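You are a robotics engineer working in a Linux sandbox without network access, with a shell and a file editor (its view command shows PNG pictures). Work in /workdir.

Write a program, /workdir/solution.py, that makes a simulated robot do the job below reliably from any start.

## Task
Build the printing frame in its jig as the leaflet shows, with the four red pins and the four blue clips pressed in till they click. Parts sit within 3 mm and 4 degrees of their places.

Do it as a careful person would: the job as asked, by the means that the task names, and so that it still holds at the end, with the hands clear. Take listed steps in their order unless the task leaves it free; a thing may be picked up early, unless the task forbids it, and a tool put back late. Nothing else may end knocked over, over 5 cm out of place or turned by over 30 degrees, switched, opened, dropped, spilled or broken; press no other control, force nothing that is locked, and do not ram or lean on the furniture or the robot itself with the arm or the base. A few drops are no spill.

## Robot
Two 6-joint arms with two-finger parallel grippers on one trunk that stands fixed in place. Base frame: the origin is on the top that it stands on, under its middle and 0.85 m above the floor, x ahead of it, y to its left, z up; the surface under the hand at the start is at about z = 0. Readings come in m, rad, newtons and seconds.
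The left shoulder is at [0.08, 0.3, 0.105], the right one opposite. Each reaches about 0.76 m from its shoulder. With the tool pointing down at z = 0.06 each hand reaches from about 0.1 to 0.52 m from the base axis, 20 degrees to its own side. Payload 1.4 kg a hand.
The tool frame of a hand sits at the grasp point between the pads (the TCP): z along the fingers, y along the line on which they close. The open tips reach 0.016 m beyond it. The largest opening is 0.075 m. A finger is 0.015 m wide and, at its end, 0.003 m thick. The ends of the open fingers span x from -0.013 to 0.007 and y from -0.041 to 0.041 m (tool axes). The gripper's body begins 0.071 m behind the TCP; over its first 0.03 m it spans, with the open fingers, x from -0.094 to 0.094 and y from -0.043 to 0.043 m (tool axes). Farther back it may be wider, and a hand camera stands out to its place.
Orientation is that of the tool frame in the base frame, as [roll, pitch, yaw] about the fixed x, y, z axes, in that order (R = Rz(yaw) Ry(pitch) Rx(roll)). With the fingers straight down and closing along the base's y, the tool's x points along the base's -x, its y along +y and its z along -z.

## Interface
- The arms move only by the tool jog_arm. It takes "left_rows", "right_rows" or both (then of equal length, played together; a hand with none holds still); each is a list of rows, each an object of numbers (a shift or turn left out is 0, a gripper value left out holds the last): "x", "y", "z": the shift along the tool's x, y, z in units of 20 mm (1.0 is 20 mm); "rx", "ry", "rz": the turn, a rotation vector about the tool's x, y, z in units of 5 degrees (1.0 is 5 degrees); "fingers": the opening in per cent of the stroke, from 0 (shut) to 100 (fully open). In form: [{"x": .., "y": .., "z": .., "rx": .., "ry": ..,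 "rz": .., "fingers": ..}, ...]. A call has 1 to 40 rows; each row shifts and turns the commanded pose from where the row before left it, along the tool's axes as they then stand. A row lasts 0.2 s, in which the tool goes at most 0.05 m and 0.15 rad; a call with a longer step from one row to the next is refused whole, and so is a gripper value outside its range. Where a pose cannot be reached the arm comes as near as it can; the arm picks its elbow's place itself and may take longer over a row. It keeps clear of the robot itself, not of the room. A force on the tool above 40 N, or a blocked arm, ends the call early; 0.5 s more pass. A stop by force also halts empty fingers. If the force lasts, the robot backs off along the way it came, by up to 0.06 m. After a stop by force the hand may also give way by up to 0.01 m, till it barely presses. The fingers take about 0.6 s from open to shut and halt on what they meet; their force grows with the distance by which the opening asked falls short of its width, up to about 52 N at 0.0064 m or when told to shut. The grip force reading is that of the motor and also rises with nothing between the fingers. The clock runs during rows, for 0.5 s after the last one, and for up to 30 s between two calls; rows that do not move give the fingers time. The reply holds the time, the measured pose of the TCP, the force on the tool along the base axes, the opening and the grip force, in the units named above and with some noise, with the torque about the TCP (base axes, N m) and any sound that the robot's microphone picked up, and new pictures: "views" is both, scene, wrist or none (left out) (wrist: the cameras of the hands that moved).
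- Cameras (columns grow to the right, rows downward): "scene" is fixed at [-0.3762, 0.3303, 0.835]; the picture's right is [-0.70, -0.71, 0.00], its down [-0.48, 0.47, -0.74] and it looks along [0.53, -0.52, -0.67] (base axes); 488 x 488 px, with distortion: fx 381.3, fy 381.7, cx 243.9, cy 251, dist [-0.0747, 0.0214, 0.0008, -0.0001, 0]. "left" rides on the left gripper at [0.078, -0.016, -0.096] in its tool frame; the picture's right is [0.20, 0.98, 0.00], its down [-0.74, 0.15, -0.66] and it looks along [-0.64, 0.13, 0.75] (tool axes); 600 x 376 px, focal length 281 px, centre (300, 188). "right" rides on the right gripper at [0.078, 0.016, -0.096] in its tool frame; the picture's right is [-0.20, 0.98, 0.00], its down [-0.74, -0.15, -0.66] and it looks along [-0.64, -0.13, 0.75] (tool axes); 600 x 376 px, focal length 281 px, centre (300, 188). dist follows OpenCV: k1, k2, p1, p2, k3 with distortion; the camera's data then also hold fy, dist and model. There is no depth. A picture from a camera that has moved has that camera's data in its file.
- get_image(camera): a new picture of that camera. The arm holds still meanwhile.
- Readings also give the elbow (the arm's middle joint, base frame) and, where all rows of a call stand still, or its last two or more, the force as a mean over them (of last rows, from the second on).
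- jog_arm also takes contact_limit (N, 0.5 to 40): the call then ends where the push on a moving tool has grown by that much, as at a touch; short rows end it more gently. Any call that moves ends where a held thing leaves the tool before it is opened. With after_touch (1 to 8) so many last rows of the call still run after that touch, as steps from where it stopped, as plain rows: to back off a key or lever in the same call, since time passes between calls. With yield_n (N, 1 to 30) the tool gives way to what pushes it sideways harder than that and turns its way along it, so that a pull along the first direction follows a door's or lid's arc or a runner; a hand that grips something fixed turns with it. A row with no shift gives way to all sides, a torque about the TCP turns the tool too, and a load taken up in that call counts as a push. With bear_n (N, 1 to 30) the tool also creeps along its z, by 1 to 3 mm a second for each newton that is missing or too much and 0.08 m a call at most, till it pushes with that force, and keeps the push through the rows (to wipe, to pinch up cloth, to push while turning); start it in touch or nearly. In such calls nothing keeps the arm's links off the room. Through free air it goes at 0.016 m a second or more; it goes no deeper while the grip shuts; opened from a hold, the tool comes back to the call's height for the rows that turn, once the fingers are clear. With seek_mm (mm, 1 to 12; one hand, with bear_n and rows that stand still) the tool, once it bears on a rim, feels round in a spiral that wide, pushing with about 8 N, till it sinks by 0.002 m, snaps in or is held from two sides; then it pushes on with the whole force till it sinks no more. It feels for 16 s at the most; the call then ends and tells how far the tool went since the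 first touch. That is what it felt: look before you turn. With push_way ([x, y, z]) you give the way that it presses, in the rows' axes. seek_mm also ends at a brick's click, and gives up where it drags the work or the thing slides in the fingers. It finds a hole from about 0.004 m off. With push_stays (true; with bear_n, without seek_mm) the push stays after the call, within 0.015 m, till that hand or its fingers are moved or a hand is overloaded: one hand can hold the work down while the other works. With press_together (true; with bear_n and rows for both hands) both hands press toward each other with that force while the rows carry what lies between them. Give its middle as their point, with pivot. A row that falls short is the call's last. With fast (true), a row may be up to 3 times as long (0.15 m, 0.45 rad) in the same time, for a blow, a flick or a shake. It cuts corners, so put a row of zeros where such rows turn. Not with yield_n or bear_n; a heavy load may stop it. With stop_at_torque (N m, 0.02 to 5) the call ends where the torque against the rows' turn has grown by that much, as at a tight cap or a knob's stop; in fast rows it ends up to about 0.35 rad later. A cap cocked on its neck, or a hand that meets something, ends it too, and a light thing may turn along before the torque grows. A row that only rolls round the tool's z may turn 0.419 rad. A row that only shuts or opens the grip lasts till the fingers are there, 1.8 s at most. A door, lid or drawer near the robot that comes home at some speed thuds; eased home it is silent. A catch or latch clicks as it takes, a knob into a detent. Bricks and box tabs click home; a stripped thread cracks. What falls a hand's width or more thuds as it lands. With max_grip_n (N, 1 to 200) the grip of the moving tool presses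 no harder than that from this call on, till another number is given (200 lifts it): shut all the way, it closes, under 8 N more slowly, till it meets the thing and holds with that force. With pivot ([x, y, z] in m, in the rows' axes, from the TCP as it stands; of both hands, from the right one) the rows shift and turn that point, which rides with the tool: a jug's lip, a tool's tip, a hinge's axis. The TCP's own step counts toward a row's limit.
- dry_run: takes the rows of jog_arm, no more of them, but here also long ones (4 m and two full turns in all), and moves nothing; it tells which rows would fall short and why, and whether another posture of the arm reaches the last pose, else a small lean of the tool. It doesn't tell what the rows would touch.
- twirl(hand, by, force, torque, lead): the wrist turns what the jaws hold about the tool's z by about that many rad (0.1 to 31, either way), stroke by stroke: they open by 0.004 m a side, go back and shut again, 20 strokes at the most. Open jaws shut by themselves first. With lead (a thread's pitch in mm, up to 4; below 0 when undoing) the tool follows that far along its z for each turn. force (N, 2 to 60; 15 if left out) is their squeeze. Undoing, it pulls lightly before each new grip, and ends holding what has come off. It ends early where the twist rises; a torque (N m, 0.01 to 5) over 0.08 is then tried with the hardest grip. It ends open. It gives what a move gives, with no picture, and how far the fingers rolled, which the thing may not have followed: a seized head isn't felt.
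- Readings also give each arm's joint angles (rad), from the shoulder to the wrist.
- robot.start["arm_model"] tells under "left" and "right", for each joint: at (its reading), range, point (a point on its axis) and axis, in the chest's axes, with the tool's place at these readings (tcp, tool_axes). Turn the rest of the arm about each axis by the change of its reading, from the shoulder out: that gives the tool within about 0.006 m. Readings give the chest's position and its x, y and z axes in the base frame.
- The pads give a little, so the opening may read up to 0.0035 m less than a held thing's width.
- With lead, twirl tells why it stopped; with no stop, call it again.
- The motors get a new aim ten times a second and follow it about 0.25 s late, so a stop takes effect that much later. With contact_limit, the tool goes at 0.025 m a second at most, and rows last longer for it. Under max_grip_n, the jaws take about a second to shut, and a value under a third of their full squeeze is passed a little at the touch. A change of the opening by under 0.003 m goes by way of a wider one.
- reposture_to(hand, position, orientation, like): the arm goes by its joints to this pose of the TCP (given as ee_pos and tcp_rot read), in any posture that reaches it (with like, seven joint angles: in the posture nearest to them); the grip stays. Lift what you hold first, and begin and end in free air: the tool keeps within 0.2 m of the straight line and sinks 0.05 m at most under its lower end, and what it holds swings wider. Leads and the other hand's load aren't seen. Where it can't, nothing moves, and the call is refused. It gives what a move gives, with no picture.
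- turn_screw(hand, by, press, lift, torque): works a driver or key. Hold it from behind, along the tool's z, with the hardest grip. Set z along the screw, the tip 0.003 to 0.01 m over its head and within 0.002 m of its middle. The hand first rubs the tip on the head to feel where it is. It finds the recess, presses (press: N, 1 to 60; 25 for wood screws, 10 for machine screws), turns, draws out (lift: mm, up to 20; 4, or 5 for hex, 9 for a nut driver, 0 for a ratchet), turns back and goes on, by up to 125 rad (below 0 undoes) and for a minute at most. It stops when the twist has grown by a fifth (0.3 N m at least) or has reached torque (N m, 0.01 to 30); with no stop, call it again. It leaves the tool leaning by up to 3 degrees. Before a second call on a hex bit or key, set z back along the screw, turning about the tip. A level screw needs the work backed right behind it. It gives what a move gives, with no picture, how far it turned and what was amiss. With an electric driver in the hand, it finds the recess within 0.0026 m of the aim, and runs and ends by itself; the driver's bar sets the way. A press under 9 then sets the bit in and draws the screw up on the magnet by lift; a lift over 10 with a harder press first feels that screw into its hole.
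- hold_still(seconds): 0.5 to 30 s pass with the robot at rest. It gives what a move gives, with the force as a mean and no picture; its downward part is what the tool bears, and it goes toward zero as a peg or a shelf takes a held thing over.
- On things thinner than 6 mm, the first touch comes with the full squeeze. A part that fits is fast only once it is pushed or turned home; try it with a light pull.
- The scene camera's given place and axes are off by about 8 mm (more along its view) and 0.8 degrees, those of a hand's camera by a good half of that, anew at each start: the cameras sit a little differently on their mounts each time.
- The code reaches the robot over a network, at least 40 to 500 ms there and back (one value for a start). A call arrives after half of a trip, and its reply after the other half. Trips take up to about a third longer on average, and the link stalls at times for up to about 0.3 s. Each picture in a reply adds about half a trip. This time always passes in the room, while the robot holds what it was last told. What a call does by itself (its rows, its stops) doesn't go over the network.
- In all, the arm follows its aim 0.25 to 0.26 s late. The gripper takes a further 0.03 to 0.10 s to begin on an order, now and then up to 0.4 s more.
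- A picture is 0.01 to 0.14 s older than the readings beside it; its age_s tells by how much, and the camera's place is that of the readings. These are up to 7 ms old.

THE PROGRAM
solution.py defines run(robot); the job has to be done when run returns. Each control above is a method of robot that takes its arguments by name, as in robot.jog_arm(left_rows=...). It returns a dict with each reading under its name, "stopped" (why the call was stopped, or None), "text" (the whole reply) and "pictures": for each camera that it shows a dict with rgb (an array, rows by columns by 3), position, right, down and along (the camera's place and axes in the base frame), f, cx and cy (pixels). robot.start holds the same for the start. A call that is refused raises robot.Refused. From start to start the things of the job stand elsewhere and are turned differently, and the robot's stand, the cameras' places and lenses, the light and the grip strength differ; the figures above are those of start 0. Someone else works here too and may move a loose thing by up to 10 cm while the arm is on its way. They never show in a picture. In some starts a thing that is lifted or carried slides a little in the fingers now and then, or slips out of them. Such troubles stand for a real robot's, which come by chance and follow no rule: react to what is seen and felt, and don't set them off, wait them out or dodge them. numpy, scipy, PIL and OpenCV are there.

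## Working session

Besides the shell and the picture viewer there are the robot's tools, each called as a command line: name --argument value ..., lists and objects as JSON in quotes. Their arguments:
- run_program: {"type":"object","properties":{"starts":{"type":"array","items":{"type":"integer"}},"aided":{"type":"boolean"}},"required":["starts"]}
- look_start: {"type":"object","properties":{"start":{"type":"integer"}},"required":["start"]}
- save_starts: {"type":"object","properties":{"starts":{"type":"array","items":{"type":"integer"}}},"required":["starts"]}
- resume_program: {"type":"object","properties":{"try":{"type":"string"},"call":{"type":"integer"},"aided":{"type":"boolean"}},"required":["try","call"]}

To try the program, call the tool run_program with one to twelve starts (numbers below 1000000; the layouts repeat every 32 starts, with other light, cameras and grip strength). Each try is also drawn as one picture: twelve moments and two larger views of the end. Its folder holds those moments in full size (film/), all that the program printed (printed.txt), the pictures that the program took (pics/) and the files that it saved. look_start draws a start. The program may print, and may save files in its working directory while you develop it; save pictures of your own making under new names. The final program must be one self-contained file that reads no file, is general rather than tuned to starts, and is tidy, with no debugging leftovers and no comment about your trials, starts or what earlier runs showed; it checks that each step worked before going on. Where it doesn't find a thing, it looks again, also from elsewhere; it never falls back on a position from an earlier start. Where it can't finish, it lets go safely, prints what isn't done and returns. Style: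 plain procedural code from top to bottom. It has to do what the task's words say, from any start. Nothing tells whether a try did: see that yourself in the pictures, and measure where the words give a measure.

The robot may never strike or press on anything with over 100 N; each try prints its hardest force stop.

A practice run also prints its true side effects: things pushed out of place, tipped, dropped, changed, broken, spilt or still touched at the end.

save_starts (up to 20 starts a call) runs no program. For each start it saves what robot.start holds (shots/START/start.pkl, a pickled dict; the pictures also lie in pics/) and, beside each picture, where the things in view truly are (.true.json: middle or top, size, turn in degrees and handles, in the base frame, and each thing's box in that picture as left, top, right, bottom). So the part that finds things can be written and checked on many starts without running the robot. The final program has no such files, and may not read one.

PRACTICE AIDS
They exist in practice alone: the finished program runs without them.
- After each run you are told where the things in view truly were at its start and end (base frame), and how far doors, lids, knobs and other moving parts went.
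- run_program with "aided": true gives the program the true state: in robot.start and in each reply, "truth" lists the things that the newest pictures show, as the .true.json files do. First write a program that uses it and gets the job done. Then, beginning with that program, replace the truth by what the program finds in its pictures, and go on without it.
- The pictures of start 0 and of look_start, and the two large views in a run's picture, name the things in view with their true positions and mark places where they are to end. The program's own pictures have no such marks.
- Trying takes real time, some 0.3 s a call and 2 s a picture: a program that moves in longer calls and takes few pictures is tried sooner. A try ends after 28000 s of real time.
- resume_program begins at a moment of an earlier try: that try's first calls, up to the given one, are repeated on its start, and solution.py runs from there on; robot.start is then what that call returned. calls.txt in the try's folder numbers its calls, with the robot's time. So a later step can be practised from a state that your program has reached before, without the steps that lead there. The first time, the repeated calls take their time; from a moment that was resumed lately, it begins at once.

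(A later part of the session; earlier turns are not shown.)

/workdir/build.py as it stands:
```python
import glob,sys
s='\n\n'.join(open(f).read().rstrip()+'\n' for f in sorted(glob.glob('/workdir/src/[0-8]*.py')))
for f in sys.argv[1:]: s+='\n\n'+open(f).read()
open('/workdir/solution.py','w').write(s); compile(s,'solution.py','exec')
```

```bash
cd /workdir && cat src/60_handling* src/80_run*
```

```text
# ---------------------------------------------------------------- measuring at close range

def others_than(job, part):
    return [other for other in [job.jig, *job.parts]
            if other is not part and not (part.kind == "frame" and other.kind in IN_FRAME)]


def refit(job, views, part, guess, doubt, reaches=(7, 16, 35), enough=0.8):
    """Fits a part near where it is thought to be, casting wider if need be."""
    fits = []
    for reach in reaches:
        fits.append(best_fit(part.kind, views, [guess], doubt * max(1, reach / 10), reach, others_than(job, part), enough - 0.1))
        if fits[-1].quality > enough:
            break
    return max(fits, key=lambda seen: seen.quality)


def anchor(job, view):
    """Corrects a view's poses by where it shows the work, and returns what takes them back to the arm's."""
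    seen = refit(job, [view], job.work, job.work.pose, np.array([1.5, 1.5, 1.5, 5, 5, 5]) * 1e-3, (6, 12), 0.7)
    if not is_good(seen, 0.45, 40):
        return np.eye(4)
    drift = seen.pose @ inverse(job.work.pose)
    view.tool, view.camera, view.slack = inverse(drift) @ view.tool, inverse(drift) @ view.camera, 0.2
    return drift


def measure_grip(job, arm, view):
    """Notes how the load sits in the fingers. It lies flat between the pads, but may slide or swing along them.
    A pin's swing is hard to see from its end, so it is reckoned from the planned one each time."""
    kind = arm.load.kind
    if arm.gap < EMPTY_GAP:
        raise Stuck(f"the {kind} has slipped out of the fingers")
    slip = between(np.eye(4), arm.grip @ inverse(arm.planned_grip)) * (1, 0, 1, 0, kind != "pin", 0)
    guess = nudged(np.eye(4), slip) @ arm.planned_grip
    turns = 0.005 if "bar" in kind else 0.03, 0.04 if kind == "pin" else 0.08, 0.02
    doubt = carried_over(guess) * (2.5 * MM, 1 * MM, 2.5 * MM, *turns)
    seen = refit(job, [view], arm.load, view.tool @ guess, doubt, (3, 7, 16, 35), 0.58)
    if is_good(seen, 0.42, 7):
        arm.grip = inverse(view.tool) @ seen.pose
    arm.load.pose = view.tool @ arm.grip


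def lose(job, part):
    """Gives up a part's pose, so that it will be searched for."""
    job.parts[:] = [other for other in job.parts if other is not part]
    job.last_loss = middle(part)[:2]


def sits(kind, place, frame, leeway, depth):
    """Whether a part with this pose has gone into its place, to within so much sideways and upward."""
    corners = SHAPES[kind].corners if kind != "pin" else np.array([(0, 0, 2), (0, 0, 27)]) * MM
    turns = np.arange(SAME_TURNED[kind]) * 2 * np.pi / SAME_TURNED[kind]
    shifts = min((placed(inverse(place) @ frame @ flat_pose(0, 0, 0, turn), corners) - corners for turn in turns),
                 key=lambda shifts: length(shifts).max())
    sunk = 6 * MM + WAYS_IN[kind].catch
    return np.abs(shifts[:, :2]).max() < leeway and -sunk < shifts[:, 2].min() <= shifts[:, 2].max() < depth


# ---------------------------------------------------------------- picking up

def sight_loose(job, view, part):
    """Measures a loose part anew. If it fits poorly, it may lie in another way than was thought."""
    doubt = KINDS[part.kind].doubt
    seen = refit(job, [view], part, part.pose, np.r_[3 * MM, 3 * MM, 2 * MM, 0.6 * doubt[3:]])
    if credit(part.kind, seen) < 0.85:
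        ground = max(lowest(part.pose, part.shape.corners), 0)
        guesses = ways_to_lie(part.kind, *placed(part.pose, landmark(part.kind))[:2], yaw_of(part.pose), ground)
        other = best_fit(part.kind, [view], guesses, doubt, 14, others_than(job, part))
        if is_good(other, 0.7, 20) and credit(part.kind, other) > credit(part.kind, seen) + 0.05:
            seen = other
    if not is_good(seen):
        lose(job, part)
        raise Stuck(f"the {part.kind} is no longer where it was")
    part.pose = tidied(part.kind, seen.pose)


def close_on(arm, part, tool, grasp):
    """Comes down on a part from just above, and shuts the fingers on it."""
    higher, above = backed_off(tool, 32 * MM), backed_off(tool, 18 * MM)
    arrive(arm, above, lines(arm, [higher, above], 12 * MM), 4 * MM, opening=grasp.opening)
    arrive(arm, tool, lines(arm, [tool], 5 * MM), 5 * MM, free=False)
    send(arm, [], opening=0)
    if abs(arm.gap - grasp.width) > 5 * MM:
        raise Stuck(f"the fingers missed the {part.kind}")


def pick(job, part, seat):
    """Looks at a part from just above, grasps it, lifts it and measures it in the fingers."""
    course = plan(job, part, seat, job.arms)
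    arm = course.arm
    make_way(job, arm)
    for _ in range(3):
        travel(arm, backed_off(part.pose @ course.grasp.pose, HOVER), opening=course.grasp.opening, picture=True)
        sight_loose(job, look(arm), part)
        course = plan(job, part, seat, [arm])
        tool = part.pose @ course.grasp.pose
        if miss(arm, backed_off(tool, HOVER)) < 12 * MM:
            break
    else:
        travel(arm, backed_off(tool, HOVER))
    close_on(arm, part, tool, course.grasp)
    arm.load, arm.picked_at, arm.planned_grip = part, tool_of(arm), inverse(course.grasp.held)
    arm.grip, part.seat = inverse(tool_of(arm)) @ tool @ arm.planned_grip, None
    drive(arm, lines(arm, [backed_off(tool, 35 * MM)], 6 * MM), picture=True)
    measure_grip(job, arm, look(arm))
    return course


# ---------------------------------------------------------------- putting down

def sight_goal(job, arm, goal, wary=False):
    """Measures the load and its seat in one picture, and returns the goal's pose as this arm has it.
    When wary, it does not go on if the bar that takes the load should show and is not found."""
    view = look(arm)
    measure_grip(job, arm, view)
    drift = anchor(job, view)
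    arm.load.pose, base = view.tool @ arm.grip, goal.seat.base
    sight = (view.camera - goal.pose)[:3, 3]
    if base is not job.work and sight[2] > 0.55 * length(sight):
        seen = refit(job, [view], base, base.pose, np.array([1.2, 1.2, 0.3, 3, 2, 8]) * 1e-3, (4, 8), 0.7)
        if is_good(seen, 0.5) and length(between(base.pose, seen.pose)[:3]) < 5 * MM:
            return drift @ seen.pose @ goal.offset
        if wary:
            raise Stuck(f"the {base.kind} is no longer where it was")
    return drift @ base.pose @ goal.offset


def line_up(job, arm, goal, step, wary):
    """Brings the load to this step from its goal, with a look from close by. Returns the goal's pose."""
    for _ in range(4):
        place = sight_goal(job, arm, goal, wary)
        tool = place @ step @ inverse(arm.grip)
        if miss(arm, tool) < 3 * MM:
            break
        drive(arm, lines(arm, [tool], 6 * MM), picture=True)
    settle(arm, tool, WAYS_IN[arm.load.kind].aim, 8)
    return place


def let_go(arm, nudges=()):
    """Opens the fingers a little, moves them through these shifts, and lifts them clear, with a picture."""
    tool = tool_of(arm)
    if arm.load:
        arm.load.pose, arm.load = tool @ arm.grip, None
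    send(arm, [], opening=arm.gap + LET_GO_GAP + 3 * MM)
    if len(nudges):
        drive(arm, lines(arm, [pose(nudge) @ tool for nudge in nudges], 2.5 * MM), free=False)
    drive(arm, lines(arm, [backed_off(tool_of(arm), HOVER)], 8 * MM), picture=True)


def put_down(job, arm, goal):
    """Takes the load to a free place and lowers it there."""
    travel(arm, raised(goal.pose, 15 * MM) @ inverse(arm.grip), picture=True)
    measure_grip(job, arm, look(arm))
    drive(arm, lines(arm, [raised(goal.pose, -1 * MM) @ inverse(arm.grip)], 4 * MM), free=False)


def held_end(arm):
    """The half turn, if one is needed, that brings the mesh's x to the end by which it is held."""
    return flat_pose(0, 0, 0, np.pi * (arm.load.kind == "mesh" and inverse(arm.grip)[0, 3] < 0))


def put_in(job, arm, goal):
    """Takes the load to its seat and lowers it until it is seen to have gone in.
    Each further try allows for the last one's miss, and aims a little elsewhere."""
    kind, allowance, planned_grip = arm.load.kind, np.zeros(2), arm.planned_grip
    twist = flat_pose(0, 0, 0, 0.4 * DEG * np.sin(2.4 * arm.load.failures))
    steps = twist @ held_end(arm) @ WAYS_IN[kind].steps @ held_end(arm)
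    travel(arm, raised(goal.pose @ steps[0], 14 * MM) @ inverse(arm.grip), picture=True)
    for attempt, swing in enumerate(PIN_SWINGS):
        if kind == "pin":
            arm.planned_grip = pose(turn=(0, swing * DEG, 0)) @ planned_grip
        aside = flat_pose(*allowance + 0.2 * MM * attempt * np.array([np.cos(2.4 * attempt), np.sin(2.4 * attempt)]), 0)
        place = line_up(job, arm, goal, aside @ steps[0], wary=attempt > 0)
        with contextlib.suppress(Stuck):
            drive(arm, lines(arm, place @ aside @ steps[1:] @ inverse(arm.grip), 2.5 * MM), free=False, picture=kind != "pin")
        if kind == "pin":
            bear_down(job, arm, [8])
        place = sight_goal(job, arm, goal)
        held = tool_of(arm) @ arm.grip
        if sits(kind, place, held, *WAYS_IN[kind].held):
            return
        allowance = np.clip(allowance - 0.4 * between(place, held)[:2], -1.5 * MM, 1.5 * MM)
        lift = (place @ steps[0])[2, 3] + 6 * MM - lowest(held, SHAPES[kind].corners)
        drive(arm, lines(arm, [raised(tool_of(arm), max(lift, 6 * MM))], 4 * MM), picture=True)
    raise Stuck(f"the {kind} does not go into its place")


def check_seat(job, views, part, seat):
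    """Measures a part that has been let go, and notes whether it sits in its seat."""
    for view in views:
        anchor(job, view)
    seen = refit(job, views, part, part.pose, np.array([2, 2, 3, 30, 30, 20]) * 1e-3)
    part.seat, place = None, seat_pose(seat)
    if is_good(seen, 0.5):
        part.pose = seen.pose
        way = WAYS_IN[part.kind]
        if sits(part.kind, raised(place, way.catch), part.pose, *way.released):
            part.seat, part.home = seat, part.home or not way.catch
    if part.seat and seat.base is job.jig:
        seen = refit(job, views, part, levelled(part.pose, place[2, 3]), np.array([2, 2, 0.2, 1, 1, 20]) * 1e-3, (4,))
        part.pose = levelled(seen.pose, place[2, 3])


def inspect(job, part, seat):
    """Looks at a part from several sides to tell whether it sits in its seat."""
    views = []
    for _ in range(3):
        views.append(look_down_on(job, middle(part), 0.13 + part.shape.size, views))
    check_seat(job, views, part, seat)


def slide_back(job, bar, seat):
    """Takes hold of a bar and slides it to its seat without lifting it, as one end may be pinned."""
    course = plan(job, bar, seat, job.arms)
    arm, grasp = course.arm, course.grasp
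    make_way(job, arm)
    travel(arm, backed_off(bar.pose @ grasp.pose, HOVER), opening=grasp.opening, picture=True)
    drift = anchor(job, look(arm))
    close_on(arm, bar, drift @ bar.pose @ grasp.pose, grasp)
    settle(arm, drift @ seat_pose(seat) @ pose((0, 1 * MM, 0)) @ grasp.held, 1 * MM, 3, free=False)
    bar.pose = seat_pose(seat)


# ---------------------------------------------------------------- pressing

HELD_FORCES, FORCES = (10, 16, 20, 24), (12, 18, 22, 26, 30, 34, 38)
PRESSES = np.array([flat_pose(0, 0, 0, spin * DEG) @ pose(turn=(0, np.pi + tilt * DEG, 0))
                    @ pose((np.clip(tilt / 2, -5, 5) * MM - 2.35 * MM, 0, -TIP - 0.5 * MM))
                    for spin in range(0, 360, 15) for tilt in (0, 6, -6, 12, -12, 20, -20, 28, -28)])


def bearing(arm, angles):
    """How far the aim has to lie beyond these angles for each newton that the fingertips press down."""
    frames = links(arm, angles)
    return -jacobian(frames, placed(frames[-1], (2.35 * MM, 0, TIP)))[2] / STIFFNESS


def top_of(part):
    return pose(placed(part.pose, (0, 0, part.shape.corners[:, 2].max())))


def plan_press(job, part):
    """The arm, and the tool's pose from the part's top, that suit pressing best."""
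    room, options = room_round(job, part), []
    for arm in job.arms:
        tools = top_of(part) @ PRESSES
        for cost, angles, press_pose in zip(pose_costs(arm, tools, 0.0, room), angles_for(arm, tools), PRESSES):
            if np.isfinite(cost) and joint_room(arm, angles + (push := 30 * bearing(arm, angles))) > 0.03:
                cost += (length(push[3:]) / 0.12) ** 2 + 1.5 * arm.parked + 0.15 * length(angles - angles_of(arm))
                options.append((cost, arm, press_pose))
    if not options:
        raise Stuck(f"no way to press the {part.kind} was found")
    return min(options, key=lambda option: option[0])[1:]


def heard(job, sound):
    return sum(arm.sounds.count(sound) for arm in job.arms)


def has_clicked(job):
    return heard(job, "snap") > job.clicks


def bear_down(job, arm, forces):
    """Pushes down with each force in turn until there is a click, and eases off."""
    touching, per_newton = arm.aim, bearing(arm, angles_of(arm))
    with contextlib.suppress(Stuck):
        for force in forces:
            if not has_clicked(job):
                send(arm, list(np.linspace(arm.aim, touching + force * per_newton, 3)[1:]), rest=2)
        send(arm, list(np.linspace(arm.aim, touching + 3 * per_newton, 5)[1:]))


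def press(job, part, seat):
    """Presses a part with the shut fingertips. If it stays high without a click, its seat is in doubt."""
    arm, press_pose = plan_press(job, part)
    make_way(job, arm)
    travel(arm, raised(top_of(part) @ press_pose, 16 * MM), opening=0, picture=True)
    tool = anchor(job, look(arm)) @ top_of(part) @ press_pose
    settle(arm, raised(tool, 6 * MM), 1.2 * MM, 4)
    drive(arm, lines(arm, [raised(tool, -1 * MM)], 3 * MM), free=False)
    bear_down(job, arm, FORCES)
    drive(arm, lines(arm, [raised(tool, HOVER)], 6 * MM), free=False, picture=not has_clicked(job))
    if not has_clicked(job):
        check_seat(job, [look(arm)], part, seat)
        if middle(part)[2] - placed(seat_pose(seat), part.shape.middle)[2] > 5 * MM:
            part.seat = None
        raise Stuck(f"the {part.kind} did not click")
# ---------------------------------------------------------------- the job

def new_job(robot):
    """work is what the next part goes into, clicks counts those of the parts that are known to be home."""
    job = SimpleNamespace(arms=[new_arm(robot, name) for name in ("right", "left")], jig=None, work=None, parts=[],
                          ground=None, last_loss=None, clicks=0)
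    for arm in job.arms:
        arm.walls = walls_round((0.25, -0.3), job.arms)
    return job


def free_hands(job):
    """After a mishap: puts back what a hand still holds, and lifts the hands clear."""
    for arm in job.arms:
        if arm.load:
            send(arm, [], opening=0)
        if arm.load and arm.gap < EMPTY_GAP:
            arm.load.pose = tool_of(arm) @ arm.grip
            lose(job, arm.load)
            arm.load = None
        if arm.load:
            travel(arm, backed_off(arm.picked_at, 30 * MM))
            drive(arm, lines(arm, [raised(arm.picked_at, 0.5 * MM)], 5 * MM), free=False)
            let_go(arm)
        elif not arm.parked and lowest(tool_of(arm), bulk(arm)) < 50 * MM:
            let_go(arm)


def move_part(job, part, seat):
    """Takes a loose part into its seat, or else to a place from which that can be done."""
    course = pick(job, part, seat)
    arm = course.arm
    goal = best_goal(job, arm, seat, course)
    (put_in if goal.seat else put_down)(job, arm, goal)
    upright = tool_of(arm)[2, 2] < -np.cos(23 * DEG) and abs(course.grasp.held[0, 3]) < 8 * MM
    if goal.seat and WAYS_IN[part.kind].catch and upright:
        bear_down(job, arm, HELD_FORCES)
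    if goal.seat and part.kind == "mesh":
        let_go(arm, MESH_NUDGES @ (goal.pose @ held_end(arm))[:3, :3].T)
        return
    let_go(arm)
    if goal.seat and not has_clicked(job):
        check_seat(job, [look(arm)], part, seat)


def realign(job, bar):
    """Looks whether a short bar has been dragged off the long bars' holes, and if so slides it back."""
    seat = min(seats_for(job, bar.kind), key=lambda seat: length((seat_pose(seat) - bar.pose)[:3, 3]))
    for _ in range(2):
        with contextlib.suppress(Stuck):
            inspect(job, bar, seat)
            if bar.seat:
                return
            slide_back(job, bar, seat)
        free_hands(job)


def fill_seat(job, seats):
    """Gets a part home in the first of these seats, trying anew after mishaps, and returns it."""
    seat, part, mishap, vain_searches = seats[0], None, None, 0
    for _ in range(16):
        if vain_searches == 2:
            break
        try:
            free_hands(job)
            if part and near_seat(part, seat) and has_clicked(job):
                part.pose, part.seat, part.home, job.clicks = seat_pose(seat), seat, True, heard(job, "snap")
            elif seat.kind == "pin" and (mishap or not (part and part.seat)):
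                realign(job, seat.base)
            if not any(part is other for other in job.parts):
                if job.last_loss is not None or not loose(job, seat.kind):
                    search(job, [seat.kind])
                    vain_searches += not loose(job, seat.kind)
                part = choose_part(job, loose(job, seat.kind), seats)
            if near_seat(part, seat) and not part.seat:
                inspect(job, part, seat)
                part.failures += not part.seat
            if part.home:
                return part
            if part.seat:
                press(job, part, seat)
            else:
                move_part(job, part, seat)
        except (Stuck, ValueError) as trouble:
            mishap = trouble
            for arm in job.arms:
                arm.setbacks.append(tool_of(arm))
            if part:
                part.failures += 1
                if not (part.seat or near_seat(part, seat)):
                    if part.failures % 3 == 0:
                        lose(job, part)
                    part = None
    raise Stuck(mishap or f"the {seat.kind} does not stay in its place")


def popped(job):
    """How many of the pins and clips that clicked have since been heard to come undone."""
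    return sum(part.home for part in stock(job, "pin") + stock(job, "clip")) - heard(job, "snap") + heard(job, "pop")


def press_again(job, parts):
    """Presses these parts in turn for as long as one has come undone, and refills a seat that one has left."""
    for part in parts:
        if popped(job) > 0 and part.home and WAYS_IN[part.kind].catch:
            seat = part.seat
            with contextlib.suppress(Stuck):
                press(job, part, seat)
            job.clicks = heard(job, "snap")
            if not part.seat:
                part.home = False
                fill_seat(job, [seat])


def run(robot):
    job = new_job(robot)
    try:
        survey(job)
        for kind in PLACES:
            seats = seats_for(job, kind)
            for first in range(len(seats)):
                press_again(job, [fill_seat(job, seats[first:])])
        press_again(job, 2 * (stock(job, "clip") + stock(job, "pin")))
    except (Stuck, ValueError) as trouble:
        print("Gave up:", trouble)
    finish(job)


def finish(job):
    """Lets go, takes the hands clear, and tells what is left undone."""
    for step, subject in [(free_hands, job)] + [(park, arm) for arm in job.arms]:
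        try:
            step(subject)
        except Stuck as trouble:
            print("The hands may not be clear:", trouble)
    undone = [f"{missing} x {kind} not fitted" for kind in PLACES
              if (missing := KINDS[kind].count - sum(part.home for part in stock(job, kind)))]
    undone += ["a pin or clip has come undone"] * (popped(job) > 0)
    print("Not done: " + ", ".join(undone) if undone else "The frame is built.")
```

```bash
cd /workdir && cp -r src src_bak6 && python3 build.py && wc -l solution.py && grep -n "truth\|open(\|pickle\|print(" solution.py; python3 -m pyflakes solution.py 2>/dev/null | head; awk '{ if (length($0)>m) m=length($0) } END {print m}' solution.py
```

```text
1973 solution.py
1959:        print("Gave up:", trouble)
1969:            print("The hands may not be clear:", trouble)
1973:    print("Not done: " + ", ".join(undone) if undone else "The frame is built.")
129
```

run_program --starts '[224,225,226,227,228,229,230,231]' --aided false

```text
start 224: the program ran to its end; ended at 1219 s after 432 calls; force stops 0; side effects: none; picture: runs/034_start224/film.png
truly, at the start (base frame, m): long frame bar middle [0.211, -0.46, 0.024], turned -90.0 degrees; short frame bar middle [0.314, -0.593, 0.02], turned 93.0 degrees; long frame bar middle [0.263, -0.46, 0.024], turned 90.0 degrees; short frame bar middle [0.415, -0.419, 0.02], turned 0.0 degrees; yellow mesh panel middle [0.427, 0.145, 0.016], turned -90.0 degrees; red corner pin middle [0.515, 0.01, 0.017], turned -23.0 degrees; blue mesh clip middle [0.056, -0.473, 0.005], turned 9.0 degrees; red corner pin middle [0.226, 0.195, 0.017], turned 17.0 degrees; blue mesh clip middle [0.566, -0.559, 0.006], turned 61.0 degrees; red corner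 pin middle [0.327, 0.112, 0.025], turned 28.0 degrees; blue mesh clip middle [0.413, -0.52, 0.013], turned -63.0 degrees; red corner pin middle [0.243, 0.229, 0.017], turned -179.0 degrees; blue mesh clip middle [0.433, -0.609, 0.011], turned -122.0 degrees; mesh panel board middle [0.387, 0.145, 0.016], turned -90.0 degrees; front panel of the first station middle [0.127, -0.782, 0.0], its own corners [[0.088, -0.624, 0.0], [0.084, -0.925, 0.0], [0.19, -0.949, 0.0], [0.202, -0.63, 0.0]], 100% lying open; sample screen middle [0.425, 0.47, 0.013], turned -90.0 degrees
truly, at the end (base frame, m): long frame bar middle [0.397, -0.151, 0.032], turned 90.0 degrees; short frame bar middle [0.312, -0.035, 0.028], turned 180.0 degrees; long frame bar middle [0.227, -0.151, 0.032], turned -90.0 degrees; short frame bar middle [0.313, -0.266, 0.028], turned 0.0 degrees; yellow mesh panel middle [0.312, -0.152, 0.044], turned -90.0 degrees; red corner pin middle [0.398, -0.266, 0.035], turned -44.0 degrees; blue mesh clip middle [0.23, -0.201, 0.045], turned 90.0 degrees; red corner pin middle [0.397, -0.036, 0.035], turned -143.0 degrees; blue mesh clip middle [0.394, -0.101, 0.045], turned 89.0 degrees; red corner pin middle [0.227, -0.266, 0.035], turned 8.0 degrees; blue mesh clip middle [0.23, -0.101, 0.045], turned 90.0 degrees; red corner pin middle [0.226, -0.036, 0.035], turned -159.0 degrees; blue mesh clip middle [0.395, -0.201, 0.045], turned -91.0 degrees; small squeegee middle [0.237, 0.47, 0.034], turned -90.0 degrees; front panel of the first station middle [0.127, -0.782, 0.0], its own corners [[0.088, -0.624, 0.0], [0.084, -0.925, 0.0], [0.19, -0.949, 0.0], [0.202, -0.63, 0.0]], 100% lying open; middle panel of the first station middle [0.29, -0.797, 0.0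], its own corners [[0.25, -0.641, 0.0], [0.247, -0.94, 0.0], [0.351, -0.96, 0.0], [0.364, -0.65, 0.0]], 100% lying open
truly, parts that move: first near wing screw turns from 0 (shut) to 180 (open) degrees: 0 at the start, 0 to 0 on the way, 0 at the end
The frame is built.

start 225: the program ran to its end; ended at 1161 s after 352 calls; force stops 0; side effects: none; picture: runs/034_start225/film.png
truly, at the start (base frame, m): long frame bar middle [0.197, -0.364, 0.024], turned -93.0 degrees; short frame bar middle [0.405, -0.269, 0.02], turned 177.0 degrees; long frame bar middle [0.248, -0.366, 0.024], turned 87.0 degrees; short frame bar middle [0.452, -0.327, 0.02], turned 4.0 degrees; yellow mesh panel middle [0.427, 0.245, 0.016], turned -90.0 degrees; red corner pin middle [0.215, 0.338, 0.017], turned -152.0 degrees; red corner pin middle [0.225, 0.214, 0.017], turned -35.0 degrees; blue mesh clip middle [0.343, -0.451, 0.013], turned -8.0 degrees; red corner pin middle [0.18, 0.184, 0.017], turned -108.0 degrees; blue mesh clip middle [0.464, -0.431, 0.013], turned 164.0 degrees; red corner pin middle [0.529, 0.213, 0.017], turned 54.0 degrees; mesh panel board middle [0.387, 0.245, 0.016], turned -90.0 degrees; front panel of the first station middle [0.127, -0.682, 0.0], its own corners [[0.088, -0.524, 0.0], [0.084, -0.825, 0.0], [0.19, -0.849, 0.0], [0.202, -0.53, 0.0]], 100% lying open; middle panel of the first station middle [0.29, -0.697, 0.0], its own corners [[0.25, -0.541, 0.0], [0.247, -0.84, 0.0], [0.351, -0.86, 0.0], [0.364, -0.55, 0.0]], 100% lying open; back panel of the first station middle [0.446, -0.701, 0.0], its own corners [[0.406, -0.548, 0.0], [0.403, -0.844, 0.0], [0.508, -0.861, 0.0], [0.517, -0.557, 0.0]],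 100% lying open; sample screen middle [0.425, 0.57, 0.013], turned -90.0 degrees
truly, at the end (base frame, m): long frame bar middle [0.397, -0.05, 0.032], turned 90.0 degrees; short frame bar middle [0.312, 0.066, 0.028], turned -180.0 degrees; long frame bar middle [0.226, -0.05, 0.032], turned -90.0 degrees; short frame bar middle [0.312, -0.165, 0.028], turned 0.0 degrees; yellow mesh panel middle [0.312, -0.048, 0.044], turned -90.0 degrees; blue mesh clip middle [0.394, -0.1, 0.045], turned 90.0 degrees; red corner pin middle [0.397, 0.065, 0.035], turned -176.0 degrees; red corner pin middle [0.397, -0.165, 0.035], turned -148.0 degrees; red corner pin middle [0.226, -0.165, 0.035], turned 12.0 degrees; blue mesh clip middle [0.394, 0.0, 0.045], turned 90.0 degrees; small squeegee middle [0.237, 0.57, 0.034], turned -90.0 degrees; front panel of the first station middle [0.127, -0.682, 0.0], its own corners [[0.088, -0.524, 0.0], [0.084, -0.825, 0.0], [0.19, -0.849, 0.0], [0.202, -0.53, 0.0]], 100% lying open; middle panel of the first station middle [0.29, -0.697, 0.0], its own corners [[0.25, -0.541, 0.0], [0.247, -0.84, 0.0], [0.351, -0.86, 0.0], [0.364, -0.55, 0.0]], 100% lying open; sample screen middle [0.425, 0.57, 0.013], turned -90.0 degrees; first near register stop middle [-0.107, -0.696, -0.007], slid to 0.0 (shut -0.04, open 0.04); back panel of the first station middle [0.446, -0.701, 0.0], its own corners [[0.406, -0.548, 0.0], [0.403, -0.844, 0.0], [0.508, -0.861, 0.0], [0.517, -0.557, 0.0]], 100% lying open
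truly, parts that move: first near wing screw turns from 0 (shut) to 180 (open) degrees: 0 at the start, 0 to 0 on the way, 0 at the end; first near register stop slides from -40 (shut) to 40 (open) mm: 0 at the start, 0 to 0 on the way, 0 at the end
The frame is built.

start 226: the program ran to its end; ended at 1353 s after 414 calls; force stops 0; side effects: none; picture: runs/034_start226/film.png
truly, at the start (base frame, m): long frame bar middle [0.16, -0.514, 0.02], turned 88.0 degrees; short frame bar middle [0.403, -0.34, 0.02], turned -2.0 degrees; long frame bar middle [0.263, -0.46, 0.024], turned 90.0 degrees; short frame bar middle [0.486, -0.424, 0.02], turned 7.0 degrees; yellow mesh panel middle [0.416, 0.156, 0.016], turned 77.0 degrees; red corner pin middle [0.244, 0.108, 0.017], turned -157.0 degrees; blue mesh clip middle [0.481, -0.6, 0.012], turned 74.0 degrees; red corner pin middle [0.273, 0.263, 0.025], turned 26.0 degrees; blue mesh clip middle [0.416, -0.608, 0.01], turned -159.0 degrees; blue mesh clip middle [0.314, -0.607, 0.011], turned 109.0 degrees; red corner pin middle [0.268, 0.208, 0.026], turned 66.0 degrees; blue mesh clip middle [0.525, -0.502, 0.012], turned -120.0 degrees; mesh panel board middle [0.387, 0.145, 0.016], turned -90.0 degrees; front panel of the first station middle [0.127, -0.782, 0.0], its own corners [[0.088, -0.624, 0.0], [0.084, -0.925, 0.0], [0.19, -0.949, 0.0], [0.202, -0.63, 0.0]], 100% lying open; sample screen middle [0.425, 0.47, 0.013], turned -90.0 degrees; middle panel of the first station middle [0.29, -0.797, 0.0], its own corners [[0.25, -0.641, 0.0], [0.247, -0.94, 0.0], [0.351, -0.96, 0.0], [0.364, -0.65, 0.0]], 100% lying open
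truly, at the end (base frame, m): long frame bar middle [0.397, -0.149, 0.032], turned 90.0 degrees; short frame bar middle [0.311, -0.265, 0.028], turned 0.0 degrees; long frame bar middle [0.226, -0.15, 0.032], turned -90.0 degrees; short frame bar middle [0.311, -0.034, 0.028], turned -180.0 degrees; yellow mesh panel middle [0.312, -0.148, 0.044], turned 90.0 degrees; red corner pin middle [0.226, -0.265, 0.035], turned 103.0 degrees; blue mesh clip middle [0.229, -0.2, 0.045], turned -90.0 degrees; red corner pin middle [0.397, -0.034, 0.035], turned -173.0 degrees; blue mesh clip middle [0.394, -0.199, 0.045], turned -90.0 degrees; red corner pin middle [0.396, -0.264, 0.035], turned -83.0 degrees; blue mesh clip middle [0.229, -0.1, 0.045], turned -90.0 degrees; red corner pin middle [0.226, -0.035, 0.036], turned 6.0 degrees; blue mesh clip middle [0.394, -0.099, 0.045], turned -89.0 degrees; small squeegee middle [0.237, 0.47, 0.034], turned -90.0 degrees; front panel of the first station middle [0.127, -0.782, 0.0], its own corners [[0.088, -0.624, 0.0], [0.084, -0.925, 0.0], [0.19, -0.949, 0.0], [0.202, -0.63, 0.0]], 100% lying open; middle panel of the first station middle [0.29, -0.797, 0.0], its own corners [[0.25, -0.641, 0.0], [0.247, -0.94, 0.0], [0.351, -0.96, 0.0], [0.364, -0.65, 0.0]], 100% lying open
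truly, parts that move: first near register stop slides from -40 (shut) to 40 (open) mm: 0 at the start, 0 to 0 on the way, 0 at the end
The frame is built.

start 227: the program ran to its end; ended at 1234 s after 382 calls; force stops 0; side effects: none; picture: runs/034_start227/film.png
truly, at the start (base frame, m): long frame bar middle [0.313, -0.563, 0.024], turned 90.0 degrees; short frame bar middle [0.415, -0.355, 0.02], turned -180.0 degrees; long frame bar middle [0.263, -0.46, 0.024], turned 90.0 degrees; short frame bar middle [0.525, -0.412, 0.02], turned 178.0 degrees; yellow mesh panel middle [0.427, 0.145, 0.016], turned -90.0 degrees; red corner pin middle [0.219, 0.219, 0.009], turned 178.0 degrees; blue mesh clip middle [0.548, -0.558, 0.006], turned -124.0 degrees; red corner pin middle [0.531, 0.129, 0.017], turned -22.0 degrees; blue mesh clip middle [0.076, -0.485, 0.005], turned 150.0 degrees; red corner pin middle [0.178, 0.258, 0.017], turned -31.0 degrees; blue mesh clip middle [0.457, -0.606, 0.011], turned 154.0 degrees; red corner pin middle [0.131, -0.133, 0.017], turned -161.0 degrees; blue mesh clip middle [0.6, -0.468, 0.005], turned 25.0 degrees; mesh panel board middle [0.387, 0.145, 0.016], turned -90.0 degrees; front panel of the first station middle [0.127, -0.782, 0.0], its own corners [[0.088, -0.624, 0.0], [0.084, -0.925, 0.0], [0.19, -0.949, 0.0], [0.202, -0.63, 0.0]], 100% lying open; sample screen middle [0.425, 0.47, 0.013], turned -90.0 degrees
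truly, at the end (base frame, m): long frame bar middle [0.397, -0.149, 0.032], turned 90.0 degrees; short frame bar middle [0.311, -0.034, 0.028], turned -180.0 degrees; long frame bar middle [0.227, -0.15, 0.032], turned -90.0 degrees; short frame bar middle [0.312, -0.265, 0.028], turned 0.0 degrees; yellow mesh panel middle [0.312, -0.149, 0.044], turned -90.0 degrees; red corner pin middle [0.227, -0.035, 0.035], turned -54.0 degrees; blue mesh clip middle [0.394, -0.199, 0.045], turned -89.0 degrees; red corner pin middle [0.396, -0.035, 0.035], turned -63.0 degrees; blue mesh clip middle [0.23, -0.2, 0.045], turned -90.0 degrees; red corner pin middle [0.397, -0.264, 0.035], turned -172.0 degrees; blue mesh clip middle [0.23, -0.1, 0.045], turned -91.0 degrees; red corner pin middle [0.227, -0.265, 0.036], turned -141.0 degrees; blue mesh clip middle [0.394, -0.1, 0.045], turned 90.0 degrees; small squeegee middle [0.237, 0.47, 0.034], turned -90.0 degrees; front panel of the first station middle [0.127, -0.782, 0.0], its own corners [[0.088, -0.624, 0.0], [0.084, -0.925, 0.0], [0.19, -0.949, 0.0], [0.202, -0.63, 0.0]], 100% lying open; middle panel of the first station middle [0.29, -0.797, 0.0], its own corners [[0.25, -0.641, 0.0], [0.247, -0.94, 0.0], [0.351, -0.96, 0.0], [0.364, -0.65, 0.0]], 100% lying open
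The frame is built.

start 228: the program ran to its end; ended at 590 s after 119 calls; force stops 0; side effects: none; picture: runs/034_start228/film.png
truly, at the start (base frame, m): long frame bar middle [0.211, -0.46, 0.024], turned -90.0 degrees; short frame bar middle [0.415, -0.355, 0.02], turned -180.0 degrees; long frame bar middle [0.396, -0.579, 0.024], turned 86.0 degrees; short frame bar middle [0.415, -0.419, 0.02], turned 0.0 degrees; yellow mesh panel middle [0.427, 0.145, 0.016], turned -90.0 degrees; red corner pin middle [0.214, 0.05, 0.017], turned -7.0 degrees; blue mesh clip middle [0.331, -0.525, 0.013], turned -90.0 degrees; blue mesh clip middle [0.059, -0.512, 0.005], turned -56.0 degrees; red corner pin middle [0.162, -0.005, 0.017], turned -116.0 degrees; blue mesh clip middle [0.496, -0.609, 0.01], turned 138.0 degrees; red corner pin middle [0.457, -0.067, 0.017], turned -165.0 degrees; blue mesh clip middle [0.55, -0.527, 0.009], turned 139.0 degrees; mesh panel board middle [0.387, 0.145, 0.016], turned -90.0 degrees; front panel of the first station middle [0.127, -0.782, 0.0], its own corners [[0.088, -0.624, 0.0], [0.084, -0.925, 0.0], [0.19, -0.949, 0.0], [0.202, -0.63, 0.0]], 100% lying open; sample screen middle [0.425, 0.47, 0.013], turned -90.0 degrees; middle panel of the first station middle [0.29, -0.797, 0.0], its own corners [[0.25, -0.641, 0.0], [0.247, -0.94, 0.0], [0.351, -0.96, 0.0], [0.364, -0.65, 0.0]], 100% lying open
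truly, at the end (base frame, m): long frame bar middle [0.397, -0.151, 0.032], turned 90.0 degrees; short frame bar middle [0.415, -0.356, 0.02], turned -179.0 degrees; long frame bar middle [0.227, -0.15, 0.032], turned -90.0 degrees; short frame bar middle [0.344, -0.313, 0.016], turned 0.0 degrees; yellow mesh panel middle [0.427, 0.145, 0.016], turned -90.0 degrees; red corner pin middle [0.214, 0.05, 0.017], turned -7.0 degrees; blue mesh clip middle [0.331, -0.525, 0.013], turned -90.0 degrees; red corner pin middle [0.218, 0.182, 0.017], turned -146.0 degrees; blue mesh clip middle [0.059, -0.512, 0.005], turned -56.0 degrees; red corner pin middle [0.162, -0.005, 0.017], turned -116.0 degrees; blue mesh clip middle [0.496, -0.609, 0.01], turned 138.0 degrees; red corner pin middle [0.457, -0.067, 0.017], turned -165.0 degrees; blue mesh clip middle [0.551, -0.527, 0.009], turned 139.0 degrees; small squeegee middle [0.237, 0.47, 0.034], turned -90.0 degrees; front panel of the first station middle [0.127, -0.782, 0.0], its own corners [[0.088, -0.624, 0.0], [0.084, -0.925, 0.0], [0.19, -0.949, 0.0], [0.202, -0.63, 0.0]], 100% lying open; middle panel of the first station middle [0.29, -0.797, 0.0], its own corners [[0.25, -0.641, 0.0], [0.247, -0.94, 0.0], [0.351, -0.96, 0.0], [0.364, -0.65, 0.0]], 100% lying open
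truly, parts that move: first near register stop slides from -40 (shut) to 40 (open) mm: 0 at the start, 0 to 0 on the way, 0 at the end
Gave up: no way to grasp the short bar was found
Not done: 2 x short bar not fitted, 4 x pin not fitted, 1 x mesh not fitted, 4 x clip not fitted

start 229: the program ran to its end; ended at 1189 s after 404 calls; force stops 0; side effects: none; picture: runs/034_start229/film.png
truly, at the start (base frame, m): long frame bar middle [0.202, -0.466, 0.024], turned -90.0 degrees; short frame bar middle [0.405, -0.36, 0.02], turned -180.0 degrees; long frame bar middle [0.253, -0.466, 0.024], turned 90.0 degrees; short frame bar middle [0.347, -0.532, 0.02], turned 69.0 degrees; yellow mesh panel middle [0.43, 0.16, 0.016], turned 93.0 degrees; red corner pin middle [0.226, 0.232, 0.017], turned 169.0 degrees; blue mesh clip middle [0.59, -0.458, 0.005], turned -74.0 degrees; red corner pin middle [0.249, 0.06, 0.012], turned 161.0 degrees; red corner pin middle [0.189, 0.214, 0.017], turned -65.0 degrees; blue mesh clip middle [0.48, -0.571, 0.013], turned -175.0 degrees; red corner pin middle [0.211, 0.023, 0.017], turned -24.0 degrees; blue mesh clip middle [0.578, -0.547, 0.006], turned 157.0 degrees; mesh panel board middle [0.387, 0.145, 0.016], turned -90.0 degrees; front panel of the first station middle [0.127, -0.782, 0.0], its own corners [[0.088, -0.624, 0.0], [0.084, -0.925, 0.0], [0.19, -0.949, 0.0], [0.202, -0.63, 0.0]], 100% lying open; sample screen middle [0.425, 0.47, 0.013], turned -90.0 degrees; middle panel of the first station middle [0.29, -0.797, 0.0], its own corners [[0.25, -0.641, 0.0], [0.247, -0.94, 0.0], [0.351, -0.96, 0.0], [0.364, -0.65, 0.0]], 100% lying open
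truly, at the end (base frame, m): long frame bar middle [0.398, -0.149, 0.032], turned 90.0 degrees; short frame bar middle [0.312, -0.034, 0.028], turned -180.0 degrees; long frame bar middle [0.227, -0.15, 0.032], turned -90.0 degrees; short frame bar middle [0.313, -0.265, 0.028], turned 0.0 degrees; yellow mesh panel middle [0.313, -0.148, 0.044], turned 90.0 degrees; red corner pin middle [0.227, -0.035, 0.035], turned 47.0 degrees; blue mesh clip middle [0.395, -0.199, 0.045], turned 90.0 degrees; red corner pin middle [0.398, -0.264, 0.035], turned -119.0 degrees; blue mesh clip middle [0.23, -0.2, 0.045], turned -90.0 degrees; red corner pin middle [0.398, -0.034, 0.035], turned 34.0 degrees; blue mesh clip middle [0.23, -0.1, 0.045], turned -90.0 degrees; red corner pin middle [0.228, -0.265, 0.035], turned -25.0 degrees; blue mesh clip middle [0.395, -0.099, 0.045], turned -90.0 degrees; small squeegee middle [0.237, 0.47, 0.034], turned -90.0 degrees; front panel of the first station middle [0.127, -0.782, 0.0], its own corners [[0.088, -0.624, 0.0], [0.084, -0.925, 0.0], [0.19, -0.949, 0.0], [0.202, -0.63, 0.0]], 100% lying open; middle panel of the first station middle [0.29, -0.797, 0.0], its own corners [[0.25, -0.641, 0.0], [0.247, -0.94, 0.0], [0.351, -0.96, 0.0], [0.364, -0.65, 0.0]], 100% lying open
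The frame is built.

start 230: the program ran to its end; ended at 1164 s after 381 calls; force stops 0; side effects: none; picture: runs/034_start230/film.png
truly, at the start (base frame, m): long frame bar middle [0.151, -0.619, 0.02], turned 100.0 degrees; short frame bar middle [0.402, -0.451, 0.02], turned 10.0 degrees; long frame bar middle [0.263, -0.56, 0.024], turned 90.0 degrees; short frame bar middle [0.415, -0.519, 0.02], turned 0.0 degrees; yellow mesh panel middle [0.427, 0.045, 0.016], turned -90.0 degrees; red corner pin middle [0.32, 0.038, 0.025], turned 116.0 degrees; blue mesh clip middle [0.324, -0.66, 0.013], turned -175.0 degrees; red corner pin middle [0.241, 0.142, 0.017], turned 2.0 degrees; blue mesh clip middle [0.584, -0.607, 0.006], turned -77.0 degrees; red corner pin middle [0.201, 0.041, 0.017], turned -116.0 degrees; blue mesh clip middle [0.356, -0.717, 0.01], turned -99.0 degrees; red corner pin middle [0.491, -0.109, 0.017], turned 80.0 degrees; blue mesh clip middle [0.531, -0.712, 0.01], turned 132.0 degrees; sample screen middle [0.425, 0.37, 0.013], turned -90.0 degrees; small squeegee middle [0.237, 0.37, 0.034], turned -90.0 degrees; frame bar board middle [0.351, -0.56, 0.004], turned -90.0 degrees
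truly, at the end (base frame, m): long frame bar middle [0.398, -0.251, 0.032], turned 90.0 degrees; short frame bar middle [0.313, -0.366, 0.028], turned 0.0 degrees; long frame bar middle [0.227, -0.25, 0.032], turned -90.0 degrees; short frame bar middle [0.313, -0.135, 0.028], turned 180.0 degrees; yellow mesh panel middle [0.313, -0.249, 0.044], turned -90.0 degrees; red corner pin middle [0.398, -0.136, 0.035], turned 136.0 degrees; blue mesh clip middle [0.23, -0.2, 0.045], turned -90.0 degrees; red corner pin middle [0.227, -0.135, 0.035], turned 42.0 degrees; blue mesh clip middle [0.395, -0.301, 0.045], turned 91.0 degrees; red corner pin middle [0.227, -0.365, 0.035], turned -137.0 degrees; blue mesh clip middle [0.395, -0.201, 0.045], turned 90.0 degrees; red corner pin middle [0.398, -0.366, 0.035], turned 61.0 degrees; blue mesh clip middle [0.23, -0.3, 0.045], turned 90.0 degrees; frame bar board middle [0.351, -0.56, 0.004], turned -90.0 degrees; small squeegee middle [0.237, 0.37, 0.034], turned -90.0 degrees; front panel of the first station middle [0.127, -0.882, 0.0], its own corners [[0.088, -0.724, 0.0], [0.084, -1.025, 0.0], [0.19, -1.049, 0.0], [0.202, -0.73, 0.0]], 100% lying open
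truly, parts that move: first near wing screw turns from 0 (shut) to 180 (open) degrees: 0 at the start, 0 to 0 on the way, 0 at the end; first near register stop slides from -40 (shut) to 40 (open) mm: 0 at the start, 0 to 0 on the way, 0 at the end
The frame is built.

start 231: the program ran to its end; ended at 1794 s after 494 calls; force stops 0; side effects: none; picture: runs/034_start231/film.png
truly, at the start (base frame, m): long frame bar middle [0.211, -0.46, 0.024], turned -90.0 degrees; short frame bar middle [0.499, -0.449, 0.02], turned -4.0 degrees; long frame bar middle [0.263, -0.46, 0.024], turned 90.0 degrees; short frame bar middle [0.41, -0.608, 0.017], turned -1.0 degrees; yellow mesh panel middle [0.427, 0.145, 0.016], turned -90.0 degrees; red corner pin middle [0.242, 0.082, 0.017], turned -131.0 degrees; blue mesh clip middle [0.324, -0.469, 0.013], turned -134.0 degrees; red corner pin middle [0.527, -0.064, 0.017], turned 162.0 degrees; blue mesh clip middle [0.351, -0.536, 0.013], turned 153.0 degrees; red corner pin middle [0.48, -0.052, 0.017], turned 161.0 degrees; blue mesh clip middle [0.126, -0.562, 0.005], turned -15.0 degrees; red corner pin middle [0.174, -0.021, 0.017], turned 0.0 degrees; blue mesh clip middle [0.552, -0.537, 0.006], turned 114.0 degrees; mesh panel board middle [0.387, 0.145, 0.016], turned -90.0 degrees; front panel of the first station middle [0.127, -0.782, 0.0], its own corners [[0.088, -0.624, 0.0], [0.084, -0.925, 0.0], [0.19, -0.949, 0.0], [0.202, -0.63, 0.0]], 100% lying open; sample screen middle [0.425, 0.47, 0.013], turned -90.0 degrees
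truly, at the end (base frame, m): long frame bar middle [0.397, -0.151, 0.032], turned 90.0 degrees; short frame bar middle [0.312, -0.266, 0.028], turned 0.0 degrees; long frame bar middle [0.227, -0.151, 0.032], turned -90.0 degrees; short frame bar middle [0.312, -0.035, 0.028], turned -180.0 degrees; yellow mesh panel middle [0.313, -0.152, 0.044], turned -90.0 degrees; red corner pin middle [0.227, -0.266, 0.036], turned -90.0 degrees; blue mesh clip middle [0.23, -0.101, 0.045], turned -89.0 degrees; red corner pin middle [0.397, -0.036, 0.035], turned -179.0 degrees; blue mesh clip middle [0.394, -0.201, 0.045], turned -90.0 degrees; red corner pin middle [0.397, -0.266, 0.035], turned 160.0 degrees; blue mesh clip middle [0.23, -0.201, 0.045], turned 90.0 degrees; red corner pin middle [0.227, -0.036, 0.035], turned 40.0 degrees; blue mesh clip middle [0.394, -0.101, 0.045], turned -90.0 degrees; small squeegee middle [0.237, 0.47, 0.034], turned -90.0 degrees; front panel of the first station middle [0.127, -0.782, 0.0], its own corners [[0.088, -0.624, 0.0], [0.084, -0.925, 0.0], [0.19, -0.949, 0.0], [0.202, -0.63, 0.0]], 100% lying open; middle panel of the first station middle [0.29, -0.797, 0.0], its own corners [[0.25, -0.641, 0.0], [0.247, -0.94, 0.0], [0.351, -0.96, 0.0], [0.364, -0.65, 0.0]], 100% lying open
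truly, parts that move: first near wing screw turns from 0 (shut) to 180 (open) degrees: 0 at the start, 0 to 0 on the way, 0 at the end
The frame is built.
```

View /workdir/runs/034_start228/film.png

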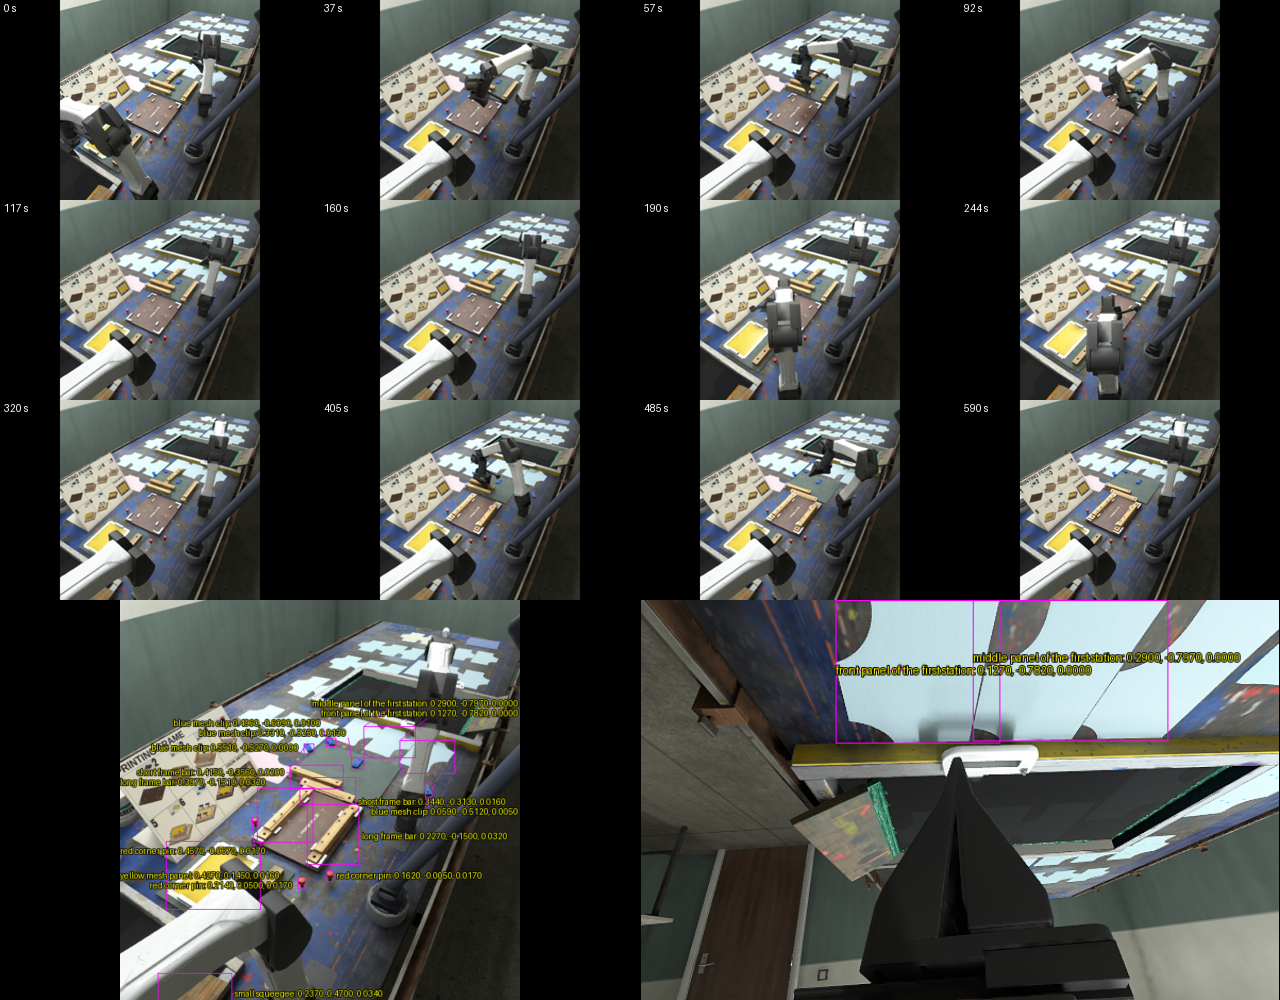

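```bash
cd /workdir; ls runs/034_start228 runs/034_start228/pics | head -120; tail -50 runs/034_start228/calls.txt | cut -c1-200; cat pv.py
```

```text
runs/034_start228:
calls.txt
film
film.png
pics
printed.txt
solution.py

runs/034_start228/pics:
000_left.json
000_left.png
000_right.json
000_right.png
000_scene.json
000_scene.png
005_right.json
005_right.png
009_right.json
009_right.png
010_right.json
010_right.png
012_right.json
012_right.png
014_right.json
014_right.png
016_right.json
016_right.png
017_right.json
017_right.png
019_right.json
019_right.png
021_right.json
021_right.png
022_right.json
022_right.png
024_right.json
024_right.png
025_right.json
025_right.png
027_right.json
027_right.png
029_right.json
029_right.png
031_right.json
031_right.png
032_right.json
032_right.png
034_right.json
034_right.png
035_right.json
035_right.png
037_right.json
037_right.png
038_right.json
038_right.png
042_right.json
042_right.png
043_right.json
043_right.png
044_right.json
044_right.png
048_right.json
048_right.png
049_right.json
049_right.png
057_left.json
057_left.png
060_left.json
060_left.png
061_left.json
061_left.png
064_left.json
064_left.png
065_left.json
065_left.png
066_left.json
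066_left.png
068_left.json
068_left.png
069_left.json
069_left.png
071_left.json
071_left.png
072_left.json
072_left.png
073_left.json
073_left.png
075_left.json
075_left.png
076_left.json
076_left.png
079_left.json
079_left.png
083_right.json
083_right.png
087_right.json
087_right.png
090_right.json
090_right.png
091_right.json
091_right.png
094_right.json
094_right.png
096_right.json
096_right.png
099_right.json
099_right.png
103_right.json
103_right.png
105_right.json
105_right.png
107_right.json
107_right.png
108_right.json
108_right.png
110_right.json
110_right.png
111_right.json
111_right.png
119_right.json
70 366.5 s jog_arm
71 368.3 s jog_arm
72 369.3 s jog_arm
73 371.5 s jog_arm
74 380.3 s jog_arm
75 382.9 s jog_arm
76 384.4 s jog_arm
77 386.9 s jog_arm
78 388.4 s jog_arm
79 390.6 s jog_arm
80 397.2 s jog_arm
81 399.3 s jog_arm
82 400.5 s jog_arm
83 401.7 s jog_arm
84 402.9 s jog_arm
85 404.7 s jog_arm
86 406.2 s jog_arm
87 408.8 s jog_arm
88 409.7 s reposture_to
89 410.5 s jog_arm
90 411.5 s jog_arm
91 413.7 s jog_arm
92 419.5 s jog_arm
93 427.3 s jog_arm
94 440.1 s jog_arm
95 442.2 s jog_arm
96 443.4 s jog_arm
97 444.6 s jog_arm
98 446.4 s jog_arm
99 447.6 s jog_arm
100 448.8 s jog_arm
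101 450.3 s jog_arm
102 452.5 s jog_arm
103 456.6 s jog_arm
104 457.5 s reposture_to
105 458.3 s jog_arm
106 465.7 s jog_arm
107 471.9 s jog_arm
108 485.3 s jog_arm
109 492.5 s jog_arm
110 506.9 s jog_arm
111 513.6 s jog_arm
112 529.1 s jog_arm
113 532.5 s jog_arm
114 534.7 s jog_arm
115 544.0 s jog_arm
116 551.2 s jog_arm
117 565.1 s jog_arm
118 574.5 s jog_arm
119 589.6 s jog_arm
# pv.py RUN call,call,... : raw wrist pictures by call number -> v/a.png
import sys,pickle,glob,cv2,numpy as np
run=glob.glob('runs/*'+sys.argv[1])[0]; calls=[int(x) for x in sys.argv[2].split(',')]
fs=sorted(glob.glob(run+'/pics/*.png'),key=lambda f:int(f.split('/')[-1].split('_')[0]))
L=[e[1] for e in pickle.load(open(run+'/log.pkl','rb')) if e[0]=='call' and e[3].get('views')=='wrist']
fs=[f for f in fs if not f.split('/')[-1].startswith('000')]
print(len(fs),len(L))
ims=[]
for c in calls:
    im=cv2.imread(fs[L.index(c)]); cv2.putText(im,str(c),(5,25),0,.8,(0,255,0),2); ims.append(im)
if len(ims)%2: ims.append(ims[0]*0)
cv2.imwrite('v/a.png',np.vstack([np.hstack(ims[i:i+2]) for i in range(0,len(ims),2)]))
```

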